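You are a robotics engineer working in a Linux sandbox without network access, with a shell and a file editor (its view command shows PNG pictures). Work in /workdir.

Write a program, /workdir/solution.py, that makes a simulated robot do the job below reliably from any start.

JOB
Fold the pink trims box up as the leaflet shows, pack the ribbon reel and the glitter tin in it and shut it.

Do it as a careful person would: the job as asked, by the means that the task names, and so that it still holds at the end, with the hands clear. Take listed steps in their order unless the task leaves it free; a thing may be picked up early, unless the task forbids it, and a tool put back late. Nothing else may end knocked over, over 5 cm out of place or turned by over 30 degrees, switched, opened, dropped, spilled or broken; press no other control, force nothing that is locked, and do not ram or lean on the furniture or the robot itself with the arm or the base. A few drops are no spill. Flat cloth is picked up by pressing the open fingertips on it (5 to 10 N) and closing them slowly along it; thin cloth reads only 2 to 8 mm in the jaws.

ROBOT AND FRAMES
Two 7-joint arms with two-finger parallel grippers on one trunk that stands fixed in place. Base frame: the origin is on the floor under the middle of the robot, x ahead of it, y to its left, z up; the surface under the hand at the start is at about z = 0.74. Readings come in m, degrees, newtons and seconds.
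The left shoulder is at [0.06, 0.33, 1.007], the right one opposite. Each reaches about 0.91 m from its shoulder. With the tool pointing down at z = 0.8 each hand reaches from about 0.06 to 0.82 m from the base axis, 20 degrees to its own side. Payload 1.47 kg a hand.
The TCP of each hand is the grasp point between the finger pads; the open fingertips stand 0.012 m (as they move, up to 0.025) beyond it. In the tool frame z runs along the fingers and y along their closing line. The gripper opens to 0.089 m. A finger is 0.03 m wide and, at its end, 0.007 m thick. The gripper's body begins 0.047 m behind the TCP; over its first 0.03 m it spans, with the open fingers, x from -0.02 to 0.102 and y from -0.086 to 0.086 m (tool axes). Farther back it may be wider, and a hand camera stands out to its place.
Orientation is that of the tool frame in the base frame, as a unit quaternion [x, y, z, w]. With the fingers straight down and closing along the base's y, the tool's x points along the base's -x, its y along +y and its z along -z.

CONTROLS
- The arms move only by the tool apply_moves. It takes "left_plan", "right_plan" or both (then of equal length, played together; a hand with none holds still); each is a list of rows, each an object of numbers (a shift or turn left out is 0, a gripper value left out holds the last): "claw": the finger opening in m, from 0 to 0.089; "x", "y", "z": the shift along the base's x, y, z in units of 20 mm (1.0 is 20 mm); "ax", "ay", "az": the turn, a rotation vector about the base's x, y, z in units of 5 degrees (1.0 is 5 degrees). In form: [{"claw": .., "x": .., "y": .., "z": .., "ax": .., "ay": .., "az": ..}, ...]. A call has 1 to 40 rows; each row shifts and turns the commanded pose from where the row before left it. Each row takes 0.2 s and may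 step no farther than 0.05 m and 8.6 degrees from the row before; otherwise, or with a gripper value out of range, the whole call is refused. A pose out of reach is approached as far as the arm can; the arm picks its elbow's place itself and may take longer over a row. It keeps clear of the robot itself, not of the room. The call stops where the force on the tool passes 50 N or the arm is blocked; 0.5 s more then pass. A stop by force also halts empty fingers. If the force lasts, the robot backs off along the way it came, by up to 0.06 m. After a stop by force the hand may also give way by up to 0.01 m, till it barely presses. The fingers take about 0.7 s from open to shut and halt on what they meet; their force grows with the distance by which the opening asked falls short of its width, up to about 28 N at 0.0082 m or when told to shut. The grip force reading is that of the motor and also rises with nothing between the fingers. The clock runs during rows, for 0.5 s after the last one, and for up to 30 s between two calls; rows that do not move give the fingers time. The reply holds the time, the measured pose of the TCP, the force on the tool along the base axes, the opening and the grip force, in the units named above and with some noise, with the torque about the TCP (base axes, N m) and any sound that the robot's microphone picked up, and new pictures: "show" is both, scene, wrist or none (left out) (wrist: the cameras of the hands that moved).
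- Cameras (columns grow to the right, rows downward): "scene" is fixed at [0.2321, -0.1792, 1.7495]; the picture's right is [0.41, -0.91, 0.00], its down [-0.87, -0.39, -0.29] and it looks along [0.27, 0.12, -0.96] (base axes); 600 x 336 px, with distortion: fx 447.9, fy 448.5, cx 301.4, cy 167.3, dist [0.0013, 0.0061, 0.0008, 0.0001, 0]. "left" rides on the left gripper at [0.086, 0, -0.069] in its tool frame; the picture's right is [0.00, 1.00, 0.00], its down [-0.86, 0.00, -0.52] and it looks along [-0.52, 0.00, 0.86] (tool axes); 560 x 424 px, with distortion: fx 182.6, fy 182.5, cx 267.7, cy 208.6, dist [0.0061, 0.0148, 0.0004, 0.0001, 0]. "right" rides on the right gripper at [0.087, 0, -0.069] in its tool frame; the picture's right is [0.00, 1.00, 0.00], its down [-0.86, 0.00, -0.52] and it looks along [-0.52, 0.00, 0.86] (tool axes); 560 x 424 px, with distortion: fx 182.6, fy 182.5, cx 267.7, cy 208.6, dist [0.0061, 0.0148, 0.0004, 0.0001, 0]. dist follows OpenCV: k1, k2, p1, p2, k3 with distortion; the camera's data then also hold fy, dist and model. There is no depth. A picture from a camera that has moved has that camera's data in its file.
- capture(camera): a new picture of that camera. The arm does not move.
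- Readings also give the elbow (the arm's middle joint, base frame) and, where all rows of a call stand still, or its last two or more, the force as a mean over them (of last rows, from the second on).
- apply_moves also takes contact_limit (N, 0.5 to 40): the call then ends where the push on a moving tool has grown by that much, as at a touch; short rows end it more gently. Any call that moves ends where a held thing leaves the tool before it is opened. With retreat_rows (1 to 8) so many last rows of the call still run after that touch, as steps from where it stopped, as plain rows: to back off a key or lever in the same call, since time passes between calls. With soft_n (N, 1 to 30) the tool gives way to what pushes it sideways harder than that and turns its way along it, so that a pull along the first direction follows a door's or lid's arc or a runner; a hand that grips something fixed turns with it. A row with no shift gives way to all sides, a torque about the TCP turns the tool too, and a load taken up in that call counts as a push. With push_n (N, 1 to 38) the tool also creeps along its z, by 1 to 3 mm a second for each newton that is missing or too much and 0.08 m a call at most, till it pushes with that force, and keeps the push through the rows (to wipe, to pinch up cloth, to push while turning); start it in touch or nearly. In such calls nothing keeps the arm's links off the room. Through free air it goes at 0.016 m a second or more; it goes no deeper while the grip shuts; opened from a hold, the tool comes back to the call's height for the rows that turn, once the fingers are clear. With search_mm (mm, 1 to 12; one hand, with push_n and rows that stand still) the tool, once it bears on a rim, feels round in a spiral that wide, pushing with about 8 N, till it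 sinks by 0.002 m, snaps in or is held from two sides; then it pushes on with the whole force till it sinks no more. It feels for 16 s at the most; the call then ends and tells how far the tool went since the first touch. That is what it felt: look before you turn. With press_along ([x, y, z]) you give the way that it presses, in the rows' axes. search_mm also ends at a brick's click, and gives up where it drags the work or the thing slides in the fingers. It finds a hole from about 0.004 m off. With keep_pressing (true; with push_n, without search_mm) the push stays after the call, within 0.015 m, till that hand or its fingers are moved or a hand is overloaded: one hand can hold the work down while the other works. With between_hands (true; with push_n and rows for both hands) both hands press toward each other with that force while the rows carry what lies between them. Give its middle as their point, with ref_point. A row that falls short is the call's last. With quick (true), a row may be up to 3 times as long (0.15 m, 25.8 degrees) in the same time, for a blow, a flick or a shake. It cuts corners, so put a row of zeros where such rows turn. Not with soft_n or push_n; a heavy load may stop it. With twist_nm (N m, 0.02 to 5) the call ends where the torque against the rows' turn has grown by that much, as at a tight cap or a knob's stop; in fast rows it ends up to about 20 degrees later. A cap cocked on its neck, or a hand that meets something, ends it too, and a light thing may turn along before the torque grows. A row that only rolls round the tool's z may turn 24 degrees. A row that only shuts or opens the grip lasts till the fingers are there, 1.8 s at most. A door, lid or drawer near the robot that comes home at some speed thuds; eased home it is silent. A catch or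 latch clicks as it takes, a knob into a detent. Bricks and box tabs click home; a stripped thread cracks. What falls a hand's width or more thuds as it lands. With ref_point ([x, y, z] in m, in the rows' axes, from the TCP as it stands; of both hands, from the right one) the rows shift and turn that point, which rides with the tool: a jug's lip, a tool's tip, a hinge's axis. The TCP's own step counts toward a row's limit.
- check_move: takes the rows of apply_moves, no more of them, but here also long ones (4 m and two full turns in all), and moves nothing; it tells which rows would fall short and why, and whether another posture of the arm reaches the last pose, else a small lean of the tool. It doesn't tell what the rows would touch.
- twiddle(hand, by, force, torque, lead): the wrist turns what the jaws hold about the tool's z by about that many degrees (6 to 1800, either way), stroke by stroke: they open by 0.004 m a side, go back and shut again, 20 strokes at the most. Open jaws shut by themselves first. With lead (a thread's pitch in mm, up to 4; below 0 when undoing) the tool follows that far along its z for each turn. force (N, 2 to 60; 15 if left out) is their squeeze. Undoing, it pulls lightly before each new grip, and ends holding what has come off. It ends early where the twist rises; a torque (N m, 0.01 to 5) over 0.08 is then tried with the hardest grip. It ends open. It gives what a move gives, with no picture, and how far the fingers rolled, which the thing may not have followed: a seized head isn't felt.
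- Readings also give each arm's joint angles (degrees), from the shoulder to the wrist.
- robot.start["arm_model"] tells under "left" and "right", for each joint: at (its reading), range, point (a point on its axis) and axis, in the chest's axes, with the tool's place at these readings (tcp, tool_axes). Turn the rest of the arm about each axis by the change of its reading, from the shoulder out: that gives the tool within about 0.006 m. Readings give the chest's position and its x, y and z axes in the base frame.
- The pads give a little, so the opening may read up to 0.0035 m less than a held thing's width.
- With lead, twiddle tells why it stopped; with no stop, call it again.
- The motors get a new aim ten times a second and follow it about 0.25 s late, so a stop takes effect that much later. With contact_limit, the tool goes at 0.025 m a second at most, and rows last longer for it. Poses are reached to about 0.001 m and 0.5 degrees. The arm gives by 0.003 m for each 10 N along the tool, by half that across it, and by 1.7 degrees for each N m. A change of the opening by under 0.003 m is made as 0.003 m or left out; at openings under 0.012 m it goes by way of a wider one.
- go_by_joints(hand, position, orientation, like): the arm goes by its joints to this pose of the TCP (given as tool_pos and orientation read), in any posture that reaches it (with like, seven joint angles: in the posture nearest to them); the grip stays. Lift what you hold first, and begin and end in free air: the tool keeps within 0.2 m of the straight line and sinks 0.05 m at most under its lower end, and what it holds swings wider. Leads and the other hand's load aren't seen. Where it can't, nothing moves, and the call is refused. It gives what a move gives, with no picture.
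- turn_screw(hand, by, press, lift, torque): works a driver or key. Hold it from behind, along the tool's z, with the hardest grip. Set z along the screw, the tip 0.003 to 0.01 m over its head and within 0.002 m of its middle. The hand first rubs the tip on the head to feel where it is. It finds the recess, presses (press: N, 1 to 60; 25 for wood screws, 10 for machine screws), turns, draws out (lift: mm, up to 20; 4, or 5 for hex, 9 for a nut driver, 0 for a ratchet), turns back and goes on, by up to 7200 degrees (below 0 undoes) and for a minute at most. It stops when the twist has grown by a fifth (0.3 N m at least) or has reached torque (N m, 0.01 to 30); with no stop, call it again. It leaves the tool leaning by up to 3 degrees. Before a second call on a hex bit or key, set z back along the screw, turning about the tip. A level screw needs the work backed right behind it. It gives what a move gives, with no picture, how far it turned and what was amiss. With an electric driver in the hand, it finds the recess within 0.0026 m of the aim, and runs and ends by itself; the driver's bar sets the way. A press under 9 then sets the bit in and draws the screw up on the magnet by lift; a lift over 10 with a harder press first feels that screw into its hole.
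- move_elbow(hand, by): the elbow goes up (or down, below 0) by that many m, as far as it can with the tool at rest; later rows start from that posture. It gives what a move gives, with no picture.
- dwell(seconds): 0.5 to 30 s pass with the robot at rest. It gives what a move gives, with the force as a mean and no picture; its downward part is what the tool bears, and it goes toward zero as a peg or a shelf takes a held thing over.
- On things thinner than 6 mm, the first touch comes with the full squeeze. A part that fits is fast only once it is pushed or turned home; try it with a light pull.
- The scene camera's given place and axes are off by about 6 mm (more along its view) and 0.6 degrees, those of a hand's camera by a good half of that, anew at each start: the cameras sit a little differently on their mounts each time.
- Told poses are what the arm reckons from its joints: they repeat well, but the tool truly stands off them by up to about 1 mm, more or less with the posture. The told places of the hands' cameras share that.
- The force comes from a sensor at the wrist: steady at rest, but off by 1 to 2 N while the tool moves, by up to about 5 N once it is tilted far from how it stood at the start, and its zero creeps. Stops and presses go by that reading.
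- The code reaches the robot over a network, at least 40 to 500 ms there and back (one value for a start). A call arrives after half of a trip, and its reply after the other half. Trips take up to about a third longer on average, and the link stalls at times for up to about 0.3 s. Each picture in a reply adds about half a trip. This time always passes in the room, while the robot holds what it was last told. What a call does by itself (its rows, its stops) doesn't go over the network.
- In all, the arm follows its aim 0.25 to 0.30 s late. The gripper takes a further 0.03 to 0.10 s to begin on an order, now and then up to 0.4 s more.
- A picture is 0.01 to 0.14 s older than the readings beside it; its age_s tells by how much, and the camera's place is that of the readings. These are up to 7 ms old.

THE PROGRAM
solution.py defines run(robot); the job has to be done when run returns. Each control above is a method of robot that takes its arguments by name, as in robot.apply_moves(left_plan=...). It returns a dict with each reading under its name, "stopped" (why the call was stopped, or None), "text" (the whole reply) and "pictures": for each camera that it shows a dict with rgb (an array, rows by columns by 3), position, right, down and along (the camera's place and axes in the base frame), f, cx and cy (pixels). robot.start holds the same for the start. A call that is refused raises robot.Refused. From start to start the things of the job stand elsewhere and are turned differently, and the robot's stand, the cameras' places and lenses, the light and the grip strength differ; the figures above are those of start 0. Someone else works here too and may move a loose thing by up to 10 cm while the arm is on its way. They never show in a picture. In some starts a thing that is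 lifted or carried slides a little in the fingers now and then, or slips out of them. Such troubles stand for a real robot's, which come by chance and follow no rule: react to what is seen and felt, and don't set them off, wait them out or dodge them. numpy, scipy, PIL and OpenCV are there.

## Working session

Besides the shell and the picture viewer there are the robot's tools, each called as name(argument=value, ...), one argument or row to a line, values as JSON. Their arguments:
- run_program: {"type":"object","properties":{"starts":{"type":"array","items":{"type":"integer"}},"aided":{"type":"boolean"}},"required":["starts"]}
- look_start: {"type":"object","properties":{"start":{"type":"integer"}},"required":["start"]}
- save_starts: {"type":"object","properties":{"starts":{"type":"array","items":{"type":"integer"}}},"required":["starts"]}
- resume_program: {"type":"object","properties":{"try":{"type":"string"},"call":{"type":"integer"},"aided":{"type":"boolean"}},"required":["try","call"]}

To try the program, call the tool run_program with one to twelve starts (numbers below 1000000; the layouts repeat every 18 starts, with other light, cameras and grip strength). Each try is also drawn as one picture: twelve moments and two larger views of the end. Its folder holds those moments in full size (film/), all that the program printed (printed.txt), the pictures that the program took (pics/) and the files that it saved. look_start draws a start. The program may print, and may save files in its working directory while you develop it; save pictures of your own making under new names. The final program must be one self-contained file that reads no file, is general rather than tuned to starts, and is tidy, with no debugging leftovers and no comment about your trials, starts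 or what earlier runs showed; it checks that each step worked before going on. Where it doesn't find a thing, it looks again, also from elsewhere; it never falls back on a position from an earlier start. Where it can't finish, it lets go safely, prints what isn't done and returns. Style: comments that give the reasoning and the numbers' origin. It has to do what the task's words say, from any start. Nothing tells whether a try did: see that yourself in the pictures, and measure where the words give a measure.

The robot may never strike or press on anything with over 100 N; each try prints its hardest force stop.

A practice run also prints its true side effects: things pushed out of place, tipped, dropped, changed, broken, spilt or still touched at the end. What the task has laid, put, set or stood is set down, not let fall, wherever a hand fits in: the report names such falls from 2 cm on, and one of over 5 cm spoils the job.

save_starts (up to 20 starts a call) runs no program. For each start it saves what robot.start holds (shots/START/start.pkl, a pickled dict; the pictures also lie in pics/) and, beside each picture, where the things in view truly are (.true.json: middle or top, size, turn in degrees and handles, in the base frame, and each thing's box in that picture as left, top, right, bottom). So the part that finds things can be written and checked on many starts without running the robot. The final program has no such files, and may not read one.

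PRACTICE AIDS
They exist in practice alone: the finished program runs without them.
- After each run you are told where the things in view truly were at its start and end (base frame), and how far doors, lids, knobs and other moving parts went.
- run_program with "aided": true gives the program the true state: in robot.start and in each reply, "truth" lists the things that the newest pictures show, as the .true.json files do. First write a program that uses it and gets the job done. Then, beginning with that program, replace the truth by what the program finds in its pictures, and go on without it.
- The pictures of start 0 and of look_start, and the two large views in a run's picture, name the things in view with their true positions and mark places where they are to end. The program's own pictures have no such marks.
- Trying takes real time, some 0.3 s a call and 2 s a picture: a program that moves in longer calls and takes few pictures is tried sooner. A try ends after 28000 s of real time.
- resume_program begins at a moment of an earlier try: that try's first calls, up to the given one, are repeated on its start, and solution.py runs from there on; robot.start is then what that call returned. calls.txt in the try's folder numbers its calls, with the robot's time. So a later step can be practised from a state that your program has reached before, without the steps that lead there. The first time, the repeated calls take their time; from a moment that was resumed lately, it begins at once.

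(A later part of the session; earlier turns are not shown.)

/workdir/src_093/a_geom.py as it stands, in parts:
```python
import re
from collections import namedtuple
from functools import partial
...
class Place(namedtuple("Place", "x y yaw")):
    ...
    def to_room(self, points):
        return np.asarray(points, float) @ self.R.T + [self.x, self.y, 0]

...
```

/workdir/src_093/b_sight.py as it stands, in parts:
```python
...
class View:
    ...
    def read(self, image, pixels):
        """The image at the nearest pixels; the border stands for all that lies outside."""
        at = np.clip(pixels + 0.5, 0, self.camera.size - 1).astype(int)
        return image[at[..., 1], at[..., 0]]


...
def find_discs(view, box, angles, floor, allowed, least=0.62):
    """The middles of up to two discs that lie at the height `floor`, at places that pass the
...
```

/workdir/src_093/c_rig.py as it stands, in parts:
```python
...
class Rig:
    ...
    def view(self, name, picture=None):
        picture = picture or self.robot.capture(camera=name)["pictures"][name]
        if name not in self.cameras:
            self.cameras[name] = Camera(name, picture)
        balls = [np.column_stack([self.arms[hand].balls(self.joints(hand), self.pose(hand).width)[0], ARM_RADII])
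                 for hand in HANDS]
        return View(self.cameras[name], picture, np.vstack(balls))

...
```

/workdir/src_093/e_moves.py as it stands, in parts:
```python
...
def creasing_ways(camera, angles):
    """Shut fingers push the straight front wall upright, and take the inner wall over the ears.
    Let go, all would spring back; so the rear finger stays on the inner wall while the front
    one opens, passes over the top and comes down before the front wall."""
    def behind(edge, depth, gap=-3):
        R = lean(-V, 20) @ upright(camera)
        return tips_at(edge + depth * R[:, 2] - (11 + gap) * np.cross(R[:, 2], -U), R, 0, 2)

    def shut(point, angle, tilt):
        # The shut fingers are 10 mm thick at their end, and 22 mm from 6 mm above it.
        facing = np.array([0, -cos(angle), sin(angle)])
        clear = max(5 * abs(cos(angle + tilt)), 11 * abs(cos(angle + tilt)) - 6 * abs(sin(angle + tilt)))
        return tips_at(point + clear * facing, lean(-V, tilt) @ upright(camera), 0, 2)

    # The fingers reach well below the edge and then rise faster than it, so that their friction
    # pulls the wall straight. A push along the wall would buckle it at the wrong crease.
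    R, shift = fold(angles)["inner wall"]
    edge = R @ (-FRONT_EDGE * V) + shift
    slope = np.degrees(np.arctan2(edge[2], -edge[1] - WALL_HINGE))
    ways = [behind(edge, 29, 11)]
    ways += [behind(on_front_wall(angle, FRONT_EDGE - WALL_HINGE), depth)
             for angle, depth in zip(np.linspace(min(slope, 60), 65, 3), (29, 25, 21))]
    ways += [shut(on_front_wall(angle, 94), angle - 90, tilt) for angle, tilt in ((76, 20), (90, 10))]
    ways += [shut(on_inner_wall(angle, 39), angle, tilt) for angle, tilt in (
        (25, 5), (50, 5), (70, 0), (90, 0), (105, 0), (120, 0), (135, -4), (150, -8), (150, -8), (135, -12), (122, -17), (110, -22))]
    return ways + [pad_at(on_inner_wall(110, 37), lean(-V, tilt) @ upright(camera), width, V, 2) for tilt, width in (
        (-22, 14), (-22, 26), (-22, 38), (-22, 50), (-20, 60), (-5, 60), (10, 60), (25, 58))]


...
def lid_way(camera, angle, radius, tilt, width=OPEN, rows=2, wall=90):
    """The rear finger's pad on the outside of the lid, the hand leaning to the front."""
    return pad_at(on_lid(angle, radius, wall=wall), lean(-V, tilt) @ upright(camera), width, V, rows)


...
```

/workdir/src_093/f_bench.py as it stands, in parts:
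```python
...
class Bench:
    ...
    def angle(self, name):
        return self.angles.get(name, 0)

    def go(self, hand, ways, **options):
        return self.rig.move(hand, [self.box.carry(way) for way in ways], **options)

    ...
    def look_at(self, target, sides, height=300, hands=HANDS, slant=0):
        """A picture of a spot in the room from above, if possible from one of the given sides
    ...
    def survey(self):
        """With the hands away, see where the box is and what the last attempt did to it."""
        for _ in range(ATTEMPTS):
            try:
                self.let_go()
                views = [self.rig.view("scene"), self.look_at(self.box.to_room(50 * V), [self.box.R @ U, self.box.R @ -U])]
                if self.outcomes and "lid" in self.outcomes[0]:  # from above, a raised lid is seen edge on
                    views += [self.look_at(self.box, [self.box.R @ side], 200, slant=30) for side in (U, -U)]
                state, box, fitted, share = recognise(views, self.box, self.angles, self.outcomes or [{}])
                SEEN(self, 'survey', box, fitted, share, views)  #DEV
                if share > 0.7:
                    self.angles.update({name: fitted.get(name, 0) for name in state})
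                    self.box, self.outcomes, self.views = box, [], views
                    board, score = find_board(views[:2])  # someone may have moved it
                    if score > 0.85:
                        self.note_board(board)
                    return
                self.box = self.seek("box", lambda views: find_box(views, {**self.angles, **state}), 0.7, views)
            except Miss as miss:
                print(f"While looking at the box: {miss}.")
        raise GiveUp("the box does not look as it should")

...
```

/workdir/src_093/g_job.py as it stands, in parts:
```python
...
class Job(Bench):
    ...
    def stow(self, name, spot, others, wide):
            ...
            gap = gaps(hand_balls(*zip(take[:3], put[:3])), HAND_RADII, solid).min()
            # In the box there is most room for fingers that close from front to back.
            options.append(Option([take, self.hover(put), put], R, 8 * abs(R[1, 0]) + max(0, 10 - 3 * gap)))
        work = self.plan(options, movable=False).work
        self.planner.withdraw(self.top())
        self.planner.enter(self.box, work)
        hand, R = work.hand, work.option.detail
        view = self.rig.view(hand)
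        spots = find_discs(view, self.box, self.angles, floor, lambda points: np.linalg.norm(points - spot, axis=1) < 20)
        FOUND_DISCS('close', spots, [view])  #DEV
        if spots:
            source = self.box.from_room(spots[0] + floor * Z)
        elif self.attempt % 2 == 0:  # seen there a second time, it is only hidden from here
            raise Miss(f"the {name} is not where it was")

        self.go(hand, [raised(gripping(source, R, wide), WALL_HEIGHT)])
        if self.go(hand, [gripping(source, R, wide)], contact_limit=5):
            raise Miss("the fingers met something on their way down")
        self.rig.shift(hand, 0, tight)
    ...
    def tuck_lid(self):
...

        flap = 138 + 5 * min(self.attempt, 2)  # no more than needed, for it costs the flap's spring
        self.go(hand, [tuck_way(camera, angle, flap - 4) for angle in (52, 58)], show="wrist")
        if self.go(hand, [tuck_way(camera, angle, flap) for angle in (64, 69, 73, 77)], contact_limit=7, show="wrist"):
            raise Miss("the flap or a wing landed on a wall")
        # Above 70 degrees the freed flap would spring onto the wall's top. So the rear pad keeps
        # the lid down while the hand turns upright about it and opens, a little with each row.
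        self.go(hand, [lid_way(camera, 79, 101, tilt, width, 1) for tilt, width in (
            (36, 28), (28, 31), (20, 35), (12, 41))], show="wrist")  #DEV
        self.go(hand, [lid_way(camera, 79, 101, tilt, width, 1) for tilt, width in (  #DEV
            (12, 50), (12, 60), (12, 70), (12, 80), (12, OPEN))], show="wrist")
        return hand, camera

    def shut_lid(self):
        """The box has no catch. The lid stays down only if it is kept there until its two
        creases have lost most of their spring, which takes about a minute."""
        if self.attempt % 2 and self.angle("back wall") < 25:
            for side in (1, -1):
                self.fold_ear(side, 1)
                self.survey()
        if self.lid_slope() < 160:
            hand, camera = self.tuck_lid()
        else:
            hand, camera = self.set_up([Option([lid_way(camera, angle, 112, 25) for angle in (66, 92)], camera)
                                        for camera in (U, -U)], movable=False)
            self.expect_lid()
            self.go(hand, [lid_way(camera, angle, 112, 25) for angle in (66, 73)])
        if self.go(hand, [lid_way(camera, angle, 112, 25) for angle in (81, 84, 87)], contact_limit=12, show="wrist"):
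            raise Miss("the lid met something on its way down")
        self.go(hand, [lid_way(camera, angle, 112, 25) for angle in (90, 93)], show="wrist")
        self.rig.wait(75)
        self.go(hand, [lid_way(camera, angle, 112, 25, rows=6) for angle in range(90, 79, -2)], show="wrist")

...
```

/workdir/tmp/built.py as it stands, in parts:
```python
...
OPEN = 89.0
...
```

```bash
cd /workdir && cat src/b_sight.py
```

```text
from b_arm import *

# ---------------------------------------------------------------------------------------
# Pictures. Colours are taken as logarithms relative to the grey table, which rids them of
# the camera's cast and of shadows: "red" is log(R/G), "blue" is log(B/G), "light" is log G.

PINK_RED = 0.29  # the card's red


def ramp(values, zero, one):
    return np.clip((values - zero) / (one - zero), 0, 1)


class Camera:
    """What stays the same in all pictures of a camera: its lens, its colour cast, and how it
    sits on its mount (a shift in mm and a turn in degrees, both in its own axes)."""

    def __init__(self, name, picture):
        self.mount = np.zeros(6)
        self.doubt = np.repeat([7.0, 0.6] if name == "scene" else [3.5, 0.35], 3)
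        self.focal = np.array([picture["f"], picture.get("fy", picture["f"])])
        self.centre = np.array([picture["cx"], picture["cy"]])
        self.size = np.array(picture["rgb"].shape[1::-1])
        lens = np.array([[self.focal[0], 0, self.centre[0]], [0, self.focal[1], self.centre[1]], [0, 0, 1]])
        self.maps = cv2.initUndistortRectifyMap(lens, np.array(picture.get("dist", np.zeros(5)), float),
                                                None, lens, tuple(self.size.tolist()), cv2.CV_32FC1)
        self.grey = None


class View:
    def __init__(self, camera, picture, balls):
        self.camera = camera
        self.told = (np.array(picture["position"]) * 1000 - TABLE * Z,
                     Rotation.from_matrix(np.column_stack(
                         [picture[axis] for axis in ("right", "down", "along")])).as_matrix())
        rgb = cv2.remap(np.asarray(picture["rgb"], np.float32), *camera.maps, cv2.INTER_LINEAR,
                        borderMode=cv2.BORDER_REPLICATE)
        logs = np.log(cv2.GaussianBlur(rgb, (0, 0), 0.7) + 4)
        colour = np.dstack([logs[..., 0] - logs[..., 1], logs[..., 2] - logs[..., 1], logs[..., 1]])

        # On every fourth pixel: is the robot in the way, and is the working area behind it?
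        self.coarse = np.dstack(np.meshgrid(*(np.arange(1.5, size, 4) for size in camera.size)))
        eye, rays = self.eye(), self.rays(self.coarse)
        apart = np.linalg.norm(balls[:, :3] - eye, axis=1)
        balls, apart = (values[apart > balls[:, 3] + 25] for values in (balls, apart))
        free = (rays @ (balls[:, :3] - eye).T < np.sqrt(apart ** 2 - (balls[:, 3] + 5) ** 2)).all(-1)
        self.free = self.spread(free)
        self.free &= (np.abs(np.dstack(camera.maps) - camera.size / 2 + 0.5) < camera.size / 2 - 2).all(-1)
        self.free[[0, -1]] = self.free[:, [0, -1]] = False
        spots = eye - rays * (eye[2] / np.minimum(rays[..., 2:], -1e-3))
        ahead = free & (np.abs(spots[..., :2] - [520, -100]) < [250, 480]).all(-1)
        samples = colour[2::4, 2::4][ahead]
        if camera.grey is None:
            camera.grey = commonest_grey(samples)
        self.red, self.blue, self.light = (colour - camera.grey).transpose(2, 0, 1)
        lit = ramp(self.light, -2.0, -1.5)  # the colour of black things is only noise
        self.pink = (lit * ramp(self.red - 0.8 * np.abs(self.blue - 0.02), 0, PINK_RED - 0.02)).astype(np.float32)

    def spread(self, mask):
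        """A mask on every fourth pixel, brought to the picture's size."""
        return cv2.resize(mask.astype(np.uint8), tuple(self.camera.size.tolist()), interpolation=cv2.INTER_NEAREST) > 0

    def eye(self):
        return self.told[0] + self.told[1] @ self.camera.mount[:3]

    def axes(self):
        return self.told[1] @ Rotation.from_rotvec(self.camera.mount[3:], degrees=True).as_matrix()

    def project(self, points):
        """Pixels of points; those behind the camera land far outside the picture."""
        local = (points - self.eye()) @ self.axes()
        pixels = local[..., :2] / np.maximum(local[..., 2:], 1) * self.camera.focal + self.camera.centre
        return np.where(local[..., 2:] > 10, pixels, -1e4)

    def rays(self, pixels):
        flat = (pixels - self.camera.centre) / self.camera.focal
        rays = np.concatenate([flat, np.ones_like(flat[..., :1])], -1) @ self.axes().T
        return rays / np.linalg.norm(rays, axis=-1, keepdims=True)

    def read(self, image, pixels):
        """The image at the nearest pixels; the border stands for all that lies outside."""
        at = np.clip(pixels + 0.5, 0, self.camera.size - 1).astype(int)
        return image[at[..., 1], at[..., 0]]


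def commonest_grey(colours):
    """The table's colour: the commonest one, with a handicap on red so that the card never wins."""
    colours = colours[colours[:, 2] > np.log(50)]
    counts, *edges = np.histogram2d(colours[:, 0], colours[:, 1], 80, [(-0.4, 0.4)] * 2)
    counts = cv2.GaussianBlur(counts, (0, 0), 1.5) * np.exp(-edges[0][1:, None] / 0.15)
    peak = [edge[i] + 0.005 for edge, i in zip(edges, np.unravel_index(counts.argmax(), counts.shape))]
    return np.median(colours[(np.abs(colours[:, :2] - peak) < 0.03).all(1)], 0)


# ---------------------------------------------------------------------------------------
# Finding things: a thing is where points on it have its colour and points round it do not.

def hunt(views, colour, inside, outside, xs, ys, yaws, allowed=None):
    """The best place on a grid (of those that pass the test `allowed`), refined by halving
    the steps, and its score (-1 to 1)."""
    points = np.vstack([inside, outside])
    weights = np.concatenate([np.full(len(part), sign * 0.5 / len(part))
                              for part, sign in ((inside, 1), (outside, -1))])
    images = [np.where(view.free, 2 * colour(view) - 1, 0).astype(np.float32) for view in views]

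    def scores(places):
        result = []
        for part in np.array_split(places, len(places) // 2000 + 1):
            c, s = cos(part[:, 2:]), sin(part[:, 2:])
            spots = np.dstack([part[:, :1] + c * points[:, 0] - s * points[:, 1],
                               part[:, 1:2] + s * points[:, 0] + c * points[:, 1],
                               np.tile(points[:, 2], (len(part), 1))])
            total, seen = 0, 0
            for view, image in zip(views, images):
                pixels = view.project(spots)
                total = total + view.read(image, pixels) @ weights
                seen = seen + view.read(view.free, pixels) @ np.abs(weights)
            # Views that show nothing of a place neither count for it nor against it.
            result.append(total / np.maximum(seen, 0.8))
        return np.concatenate(result)

    places = np.array(list(product(xs, ys, yaws)), float)
    if allowed:
        places = places[allowed(places * [1, 1, 0])]
        if not len(places):
            return None, -1
    step = np.array([axis[1] - axis[0] if len(axis) > 1 else 0 for axis in (xs, ys, yaws)], float)
    around = np.array(list(product((0, -1, 1), repeat=3)))
    for _ in range(5):
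        step /= 2
        best = places[np.argsort(-scores(places))[:24]]
        places = np.unique((best[:, None] + around * step).reshape(-1, 3), axis=0)
    final = scores(places)
    near = np.abs(places - places[final.argmax()]).max(1) < 15
    return Place(*places[near & (final >= final.max() - 0.005)].mean(0)), final.max()


def rectangle(half_x, half_y, spacing, z=0.0):
    rim = along_outline([(-half_x, -half_y), (half_x, -half_y), (half_x, half_y), (-half_x, half_y)], spacing)
    return np.column_stack([rim, np.full(len(rim), z)])


def ring(radius, z, count=16):
    return np.array([radius * heading(angle) + z * Z for angle in np.arange(count) * 360 / count])


def panel_chart():
    """The flat blank at one pixel a mm, each panel drawn with its number."""
    chart = np.zeros((640, 320), np.uint8)
    for number, panel in enumerate(PANELS.values(), 1):
        cv2.fillPoly(chart, [np.round((np.array(panel.outline) + [160, 320]) * 16).astype(np.int32)],
                     number, shift=4)
    return chart


CHART = panel_chart()


def chart_at(points):
    at = np.clip(points[..., :2] + [160.5, 320.5], 0, [319, 639]).astype(int)
    return CHART[at[..., 1], at[..., 0]]


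def covered(view, pixels, place, angles):
    """Which of the pixels are pink, if the box lies and is folded so: those where the nearest
    card shows its face, for its cut edges are not pink."""
    eye, rays = place.from_room(view.eye()), view.rays(pixels) @ place.R
    pink, nearest = np.zeros(pixels.shape[:-1], bool), np.full(pixels.shape[:-1], np.inf)
    groups = {}
    for number, (R, shift) in enumerate(fold(angles).values(), 1):
        groups.setdefault(id(R), (R, shift, []))[2].append(number)
    for R, shift, numbers in groups.values():
        origin, directions = (eye - shift) @ R, rays @ R
        face = CARD * (origin[2] > CARD / 2)
        for depth in np.linspace(0, CARD, 4):
            way = (depth - origin[2]) / (directions[..., 2] + 1e-9)
            hit = (way > 0) & (way < nearest) & np.isin(chart_at(origin + way[..., None] * directions), numbers)
            pink[hit], nearest[hit] = depth == face, way[hit]
    return pink


def find_box(views, angles):
    """The box's rough place, wherever it may lie."""
    grid = np.array([(u, v, CARD) for u in range(-132, 133, 24) for v in range(-175, 300, 26)], float)
    frames = [None, *fold(angles).values()]
    inside = np.array([frames[number][0] @ point + frames[number][1]
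                       for point, number in zip(grid, chart_at(grid)) if number])
    around = np.array([(u, v, 0) for u in range(-180, 181, 15) for v in range(-215, 340, 15)], float)
    rim = card_points(angles)
    gap = gaps(around[:, None], 0, np.vstack([rim, inside]) * [1, 1, 0], 0)
    outside = around[(gap > 20) & (gap < 35)]
    return hunt(views, lambda view: view.pink, inside[::2], outside[::2],
                np.arange(200, 860, 30), np.arange(-550, 400, 30), np.arange(0, 360, 12))


LEAFLET_RISE, LEAFLET_HALF = np.array([193.0, 0, 265]), 210.0
BOARD_HALF, BOARD_TOP = (45.0, 90.0), 6.0
# The reel is 52 mm across and 18 high, the tin 48 and 17. Glare can turn either top white,
# so both are looked for as one kind of disc.
DISC_WIDTH, DISC_HEIGHT = 50.0, 18.0


def find_leaflet(views):
    """The middle of the leaflet's foot; its x points away from the robot. The paper is lighter
    and yellower than the table. Pink, which is both on it and before it, counts for neither."""
    def paper(view):
        return 0.5 * view.pink + (1 - view.pink) * ramp(view.light - 2.5 * view.blue, 0.15, 0.45)

    def border(margin):
        edge = LEAFLET_HALF + margin
        foot = [(-margin, y, 0) if margin > 0 else -margin * unit(LEAFLET_RISE) + y * V
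                for y in np.linspace(-edge, edge, 14)]
        return np.array(foot + [t * LEAFLET_RISE + y * V for t in np.linspace(0.1, 0.6, 6) for y in (-edge, edge)])

    return hunt(views, paper, np.vstack([border(-8), border(-25)]), np.vstack([border(8), border(25)]),
                np.arange(480, 1000, 18), np.arange(-520, 400, 24), np.arange(-28, 29, 7))


def find_board(views):
    """The wooden board on which the reel and the tin lie."""
    x, y = BOARD_HALF
    return hunt(views, lambda view: ramp(np.abs(view.blue), 0.06, 0.18),
                np.vstack([rectangle(x - m, y - m, 30, BOARD_TOP) for m in (5, 16)]),
                np.vstack([rectangle(x + m, y + m, 40) for m in (7, 18)]),
                np.arange(200, 860, 16), np.arange(-600, 560, 16), np.arange(0, 180, 18))


def disc_colour(view, box, angles):
    """The reel's purple, the tin's gold rim (blue -0.55, where wood has -0.3), its cream label, or
    glare. Before the card, anything that is not pink will do: the reel's underside is plain."""
    pale = np.maximum(ramp(view.blue, -0.03, -0.09), ramp(view.light, 0.2, 0.35)) * ramp(view.red, 0.15, 0.09)
    card = view.spread(covered(view, view.coarse, box, angles))
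    return np.maximum.reduce([ramp(view.blue, 0.06, 0.2), ramp(view.blue, -0.34, -0.46), pale, card * (1 - view.pink)])


def centred(view, spot, z):
    """A disc's side draws the colour search off by some mm. Its top is a pattern of circles,
    so the true middle is where rings round it differ most from their neighbours."""
    spots = spot + np.array(list(product(range(-12, 13), range(-12, 13), [0])))
    pixels = view.project(spots[:, None, None] + np.array([ring(radius, z, 24) for radius in range(12, 31, 2)]))
    means = np.dstack([view.read(image, pixels).mean(2) for image in (view.red, view.blue, view.light)])
    return spots[((means[:, 2:] - means[:, :-2]) ** 2).sum((1, 2)).argmax()]


def find_discs(view, box, angles, floor, allowed, least=0.62):
    """The middles of up to two discs that lie at the height `floor`, at places that pass the
    test `allowed`. The bluer one, which is the reel, comes first."""
    top = np.vstack([ring(radius, floor + DISC_HEIGHT, count) for radius, count in ((21, 16), (15, 8), (8, 4))])
    around = np.vstack([ring(radius, floor + DISC_HEIGHT / 2) for radius in (33, 39)])
    colour, spots = disc_colour(view, box, angles), []

    def free(points):
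        # More than 45 degrees from straight down, the picture shows the room beyond the table.
        below = np.linalg.norm(points - view.eye() * [1, 1, 0], axis=1) < view.eye()[2]
        return below & allowed(points) & (gaps(points[:, None], 0, spots) > DISC_WIDTH - 8)

    for _ in range(2):
        place, score = hunt([view], lambda _: colour, top, around,
                            np.arange(180, 860, 8), np.arange(-600, 560, 8), [0], free)
        DISCLOG(place, score)  #DEV
        if score > least:
            spots.append(centred(view, place.to_room([0, 0, 0]), floor + DISC_HEIGHT))
    return sorted(spots, key=lambda spot: -view.read(view.blue, view.project(top + spot)).mean())


# ---------------------------------------------------------------------------------------
# Measuring the box: its model's outline is fitted to the edges between pink and not pink.

def rim_points(spacing=7):
    """Points along the panels' rims: panel, place on the flat blank, and way along the rim."""
    numbers, points, ways = [], [], []
    for number, panel in enumerate(PANELS.values()):
        corners = np.column_stack([panel.outline, np.zeros(len(panel.outline))])
        sense = np.sign(np.cross(corners, np.roll(corners, -1, 0))[:, 2].sum())
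        for a, b in zip(corners, np.roll(corners, -1, 0)):
            count = int(np.linalg.norm(b - a) / spacing)
            for part in (np.arange(count) + 0.5) / max(count, 1):
                numbers.append(number)
                points.append(a + (b - a) * part)
                ways.append(sense * unit(b - a))
    return np.array(numbers), np.array(points), np.array(ways)


RIM_PANELS, RIM_POINTS, RIM_WAYS = rim_points()


def folded(points, panels, place, angles):
    """Points of the flat blank, each on the panel with the given index, in the room."""
    R, shift = map(np.array, zip(*fold(angles).values()))
    return place.to_room(np.einsum("nij,...nj->...ni", R[panels], points) + shift[panels])


def outline_edges(view, place, angles, reach):
    """The rim points that should lie on the outline, and how far from each, within `reach`
    pixels along the normal, the outline really is (NaN where there is none)."""
    probes = RIM_POINTS + np.array([0 * RIM_WAYS, CARD * Z + 0 * RIM_WAYS, RIM_WAYS, np.cross(Z, RIM_WAYS)])
    probes = folded(probes, RIM_PANELS, place, angles)
    lower, upper, ahead, inward = view.project(probes)
    normals = (ahead - lower)[:, ::-1] * [1, -1]
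    normals /= np.linalg.norm(normals, axis=1, keepdims=True) + 1e-9
    normals *= np.where(((inward - lower) * normals).sum(1) > 0, -1, 1)[:, None]
    top = ((probes[1] - probes[0]) * (view.eye() - probes[0])).sum(1) > 0  # which face is seen
    pixels = np.where(top[:, None], upper, lower)

    def across(distances, chosen):
        return pixels[chosen, None] + np.array(distances)[:, None] * normals[chosen, None]

    chosen = np.flatnonzero(view.read(view.free, across([-reach - 2, 0, reach + 2], slice(None))).all(1))
    chosen = chosen[(covered(view, across([-4, -2, 2, 4], chosen), place, angles) == [1, 1, 0, 0]).all(1)]
    misses = np.zeros(0)
    if len(chosen):
        distances = np.arange(-reach - 3, reach + 3.1, 0.5)
        profiles = cv2.remap(view.pink, across(distances, chosen).astype(np.float32), None, cv2.INTER_LINEAR)
        windows = np.lib.stride_tricks.sliding_window_view(profiles, 13, axis=1)
        drops = windows[..., :4].mean(-1) - windows[..., -4:].mean(-1)
        rows, best = np.arange(len(chosen)), (drops + 0.2 * (windows[..., 4] - windows[..., 8])).argmax(1)
        # The area under the profile tells where the step lies, to a fraction of a pixel.
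        window, drop = windows[rows, best], drops[rows, best]
        share = (window[:, 2:-2].mean(1) - window[:, -4:].mean(1)) / np.maximum(drop, 0.1)
        misses = np.where(drop > 0.45, distances[best + 6] + 4.5 * (share - 0.5), np.nan)
    points = RIM_POINTS[chosen] + np.outer(top[chosen], CARD * Z)
    return points, RIM_PANELS[chosen], normals[chosen], misses


def fit_box(views, place, angles, cameras=(), reaches=(12, 9, 6, 4, 3, 3)):
    """Refine the box's place, the angles of its raised panels and the mounts of `cameras`.
    Also tells what share of the expected outline was found."""
    names = [name for name, angle in angles.items() if angle]
    start = np.concatenate([place, [angles[name] for name in names], *[0 * c.mount for c in cameras]])
    locked = ROLLED if is_rolled(angles) else {}
    doubt = np.concatenate([[20, 20, 8], [1.0 if name in locked else 5.0 for name in names],
                            *[camera.doubt for camera in cameras]])
    values = np.concatenate([start[:3 + len(names)], *[camera.mount for camera in cameras]])

    def unpack(values):
        for camera, mount in zip(cameras, values[3 + len(names):].reshape(-1, 6)):
            camera.mount = mount
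        return Place(*values[:3]), dict(zip(names, values[3:]))

    for reach in reaches:
        edges = [outline_edges(view, *unpack(values), reach) for view in views]
        misses = np.concatenate([edge[3] for edge in edges])

        def positions(values):
            state = unpack(values)
            return np.concatenate([(view.project(folded(points, panels, *state)) * normals).sum(1)
                                   for view, (points, panels, normals, _) in zip(views, edges)])

        found, now = np.isfinite(misses), positions(values)
        slopes = np.column_stack([(positions(values + 0.01 * nudge) - now)[found] / 0.01
                                  for nudge in np.eye(len(values))])
        step = np.zeros(len(values))
        for _ in range(6):
            # Neighbouring edge points err alike, so each counts as good to 1.5 pixels only.
            weights = 1 / 1.5 ** 2 / (1 + ((misses[found] - slopes @ step) / (0.25 * reach)) ** 2)
            step = np.linalg.solve(slopes.T * weights @ slopes + np.diag(doubt ** -2),
                                   slopes.T * weights @ misses[found] + (start - values) / doubt ** 2)
        values = values + step
    FITLOG(locals())
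    return *unpack(values), ((np.abs(misses[found] - slopes @ step) < 1.5).sum() + 3) / (len(misses) + 4)


def likeliest(views, place, angles, states):
    """Of several ways in which some panels may stand, the one whose silhouette matches best.
    The first is the one expected, and wins where the pictures cannot tell."""
    if len(states) == 1:
        return states[0]
    scores = np.zeros(len(states))
    names = [name for name, frames in zip(PANELS, zip(*(fold({**angles, **state}).values() for state in states)))
             if any(not np.allclose(R, frames[0][0]) for R, _ in frames)]
    moving = np.isin(RIM_PANELS, [list(PANELS).index(name) for name in names])
    swept = np.vstack([folded(RIM_POINTS[moving], RIM_PANELS[moving], place, {**angles, **state}) for state in states])
    for view in views:
        corners = np.clip(view.project(swept), 0, view.camera.size)
        pixels = np.array(list(product(*map(np.arange, corners.min(0), corners.max(0), (2, 2))))).reshape(-1, 2)
        evidence = view.read(view.free, pixels) * (2 * view.read(view.pink, pixels) - 1)
        scores += [evidence @ covered(view, pixels, place, {**angles, **state}) for state in states]
    STATELOG(states, scores)  #DEV
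    scores[0] += 5
    return states[scores.argmax()]


def recognise(views, place, angles, states):
    """Which of several states the box is in, and its fit. A wrong guess at the folds pulls the
    fit aside, so guess and fit are improved in turn; a state that fits badly is ruled out."""
    tried, state = [], states[0]
    while len(tried) < 6:
        place, fitted, share = fit_box(views, place, {**angles, **state})
        tried.append((state, place, fitted, share))
        states = [each for each in states if each is not state or share > 0.8]
        if not states:
            break
        state = likeliest(views, place, angles, states)
        for result in tried:
            if result[0] is state:
                return result
    return max(tried, key=lambda result: result[3])

#DEV
LAST={}
def FITLOG(l): LAST.update(l)
def STATELOG(states,scores): LAST['states']=states; LAST['scores']=scores.copy()
DISCS=[]
def DISCLOG(place,score): DISCS.append((place,score))
```

```bash
cd /workdir && python - <<'E'
def rep(f,a,b):
    s=open('src/'+f).read(); assert s.count(a)==1,(f,a,s.count(a)); open('src/'+f,'w').write(s.replace(a,b))
rep('a_geom.py','import re\n','''"""Fold the pink trims box from its flat blank, pack the ribbon reel and the glitter tin, and shut it.

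In each step one hand holds the blank while the other folds a panel. After each attempt both hands
go away and a model of the blank is fitted to new pictures. That tells where the box lies and how
its panels stand, and so whether the step is done or has to be tried again.
"""
import re
''')
rep('e_moves.py','''        (25, 5), (50, 5), (70, 0), (90, 0), (105, 0), (120, 0), (135, -4), (150, -8), (150, -8), (135, -12), (122, -17), (110, -22))]
''','''        (25, 5), (50, 5), (70, 0), (90, 0), (105, 0), (120, 0), (135, -4), (150, -8),
        (150, -8), (135, -12), (122, -17), (110, -22))]
''')
rep('f_bench.py','''                views = [self.rig.view("scene"), self.look_at(self.box.to_room(50 * V), [self.box.R @ U, self.box.R @ -U])]
''','''                sides = [self.box.R @ U, self.box.R @ -U]
                views = [self.rig.view("scene"), self.look_at(self.box.to_room(50 * V), sides)]
''')
rep('f_bench.py','''[self.look_at(self.box, [self.box.R @ side], 200, slant=30) for side in (U, -U)]''','''[self.look_at(self.box, [side], 200, slant=30) for side in sides]''')
rep('g_job.py','''        spots = find_discs(view, self.box, self.angles, floor, lambda points: np.linalg.norm(points - spot, axis=1) < 20)
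''','''        spots = find_discs(view, self.box, self.angles, floor,
                           lambda points: np.linalg.norm(points - spot, axis=1) < 20)
''')
rep('g_job.py','''        """The box has no catch. The lid stays down only if it is kept there until its two
        creases have lost most of their spring, which takes about a minute."""
        if self.attempt % 2 and self.angle("back wall") < 25:
''','''        """The box has no catch: only the flap's friction holds the lid against the spring of
        its two creases. That spring fades while they are kept bent, so the lid is held down."""
        # Back ears that stand out would keep the back wall down, so a new attempt folds them afresh.
        if self.attempt % 2 and self.angle("back wall") < 25:
''')
E
python tmp/build.py solution.py && awk 'length>120{print FILENAME": "FNR": "$0}' solution.py; python -m pyflakes solution.py 2>/dev/null; python -c "import ast;ast.parse(open('/workdir/solution.py').read())"; grep -n "Dev\|SAY\|LOG\|show=" solution.py; sed -n '/flap = 138 +/,/def steps/p' solution.py
```

```text
1874 lines
        flap = 138 + 5 * min(self.attempt, 2)  # no more than needed, for it costs the flap's spring
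        self.go(hand, [tuck_way(camera, angle, flap - 4) for angle in (52, 58)])
        if self.go(hand, [tuck_way(camera, angle, flap) for angle in (64, 69, 73, 77)], contact_limit=7):
            raise Miss("the flap or a wing landed on a wall")
        # Above 70 degrees the freed flap would spring onto the wall's top. So the rear pad keeps
        # the lid down while the hand turns upright about it and opens, a little with each row.
        self.go(hand, [lid_way(camera, 79, 101, tilt, width, 1) for tilt, width in (
            (12, 50), (12, 60), (12, 70), (12, 80), (12, OPEN))])
        return hand, camera

    def shut_lid(self):
        """The box has no catch: only the flap's friction holds the lid against the spring of
        its two creases. That spring fades while they are kept bent, so the lid is held down."""
        # Back ears that stand out would keep the back wall down, so a new attempt folds them afresh.
        if self.attempt % 2 and self.angle("back wall") < 25:
            for side in (1, -1):
                self.fold_ear(side, 1)
                self.survey()
        if self.lid_slope() < 160:
            hand, camera = self.tuck_lid()
        else:
            hand, camera = self.set_up([Option([lid_way(camera, angle, 112, 25) for angle in (66, 92)], camera)
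                                        for camera in (U, -U)], movable=False)
            self.expect_lid()
            self.go(hand, [lid_way(camera, angle, 112, 25) for angle in (66, 73)])
        if self.go(hand, [lid_way(camera, angle, 112, 25) for angle in (81, 84, 87)], contact_limit=12):
            raise Miss("the lid met something on its way down")
        self.go(hand, [lid_way(camera, angle, 112, 25) for angle in (90, 93)])
        self.rig.wait(75)
        self.go(hand, [lid_way(camera, angle, 112, 25, rows=6) for angle in range(90, 79, -2)])

    def steps(self):
```

```bash
cd /workdir && python - <<'E'
def rep(f,a,b):
    s=open('src/'+f).read(); assert s.count(a)==1,(f,a,s.count(a)); open('src/'+f,'w').write(s.replace(a,b))
rep('g_job.py','''            (36, 28), (28, 31), (20, 35), (12, 41))], show="wrist")  #DEV
        self.go(hand, [lid_way(camera, 79, 101, tilt, width, 1) for tilt, width in (  #DEV
            (12, 50), (12, 60), (12, 70), (12, 80), (12, OPEN))], show="wrist")
''','''            (36, 28), (28, 31), (20, 35), (12, 41), (12, 50), (12, 60), (12, 70), (12, 80), (12, OPEN))], show="wrist")
''')
E
python tmp/build.py solution.py && awk 'length>120{print FILENAME": "FNR": "$0}' solution.py; sed -n '/flap = 138 +/,/return hand/p' solution.py; python tmp/seq.py "[0]" 2>&1 | tail -3 | cut -c1-200; cp solution.py tmp/final_094.py
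```

```text
1874 lines
        flap = 138 + 5 * min(self.attempt, 2)  # no more than needed, for it costs the flap's spring
        self.go(hand, [tuck_way(camera, angle, flap - 4) for angle in (52, 58)])
        if self.go(hand, [tuck_way(camera, angle, flap) for angle in (64, 69, 73, 77)], contact_limit=7):
            raise Miss("the flap or a wing landed on a wall")
        # Above 70 degrees the freed flap would spring onto the wall's top. So the rear pad keeps
        # the lid down while the hand turns upright about it and opens, a little with each row.
        self.go(hand, [lid_way(camera, 79, 101, tilt, width, 1) for tilt, width in (
            (36, 28), (28, 31), (20, 35), (12, 41), (12, 50), (12, 60), (12, 70), (12, 80), (12, OPEN))])
        return hand, camera
0: 537,-191,168 s1 33 s2 35 e 35 e 34 e 31 e 23 wall 35 roll 35 seat 35 wR [drag 35->489,-60,180] 31 wL 35 flap 35 lid [drag 35->489,-150,180] 28 t10
peak MB 177
```

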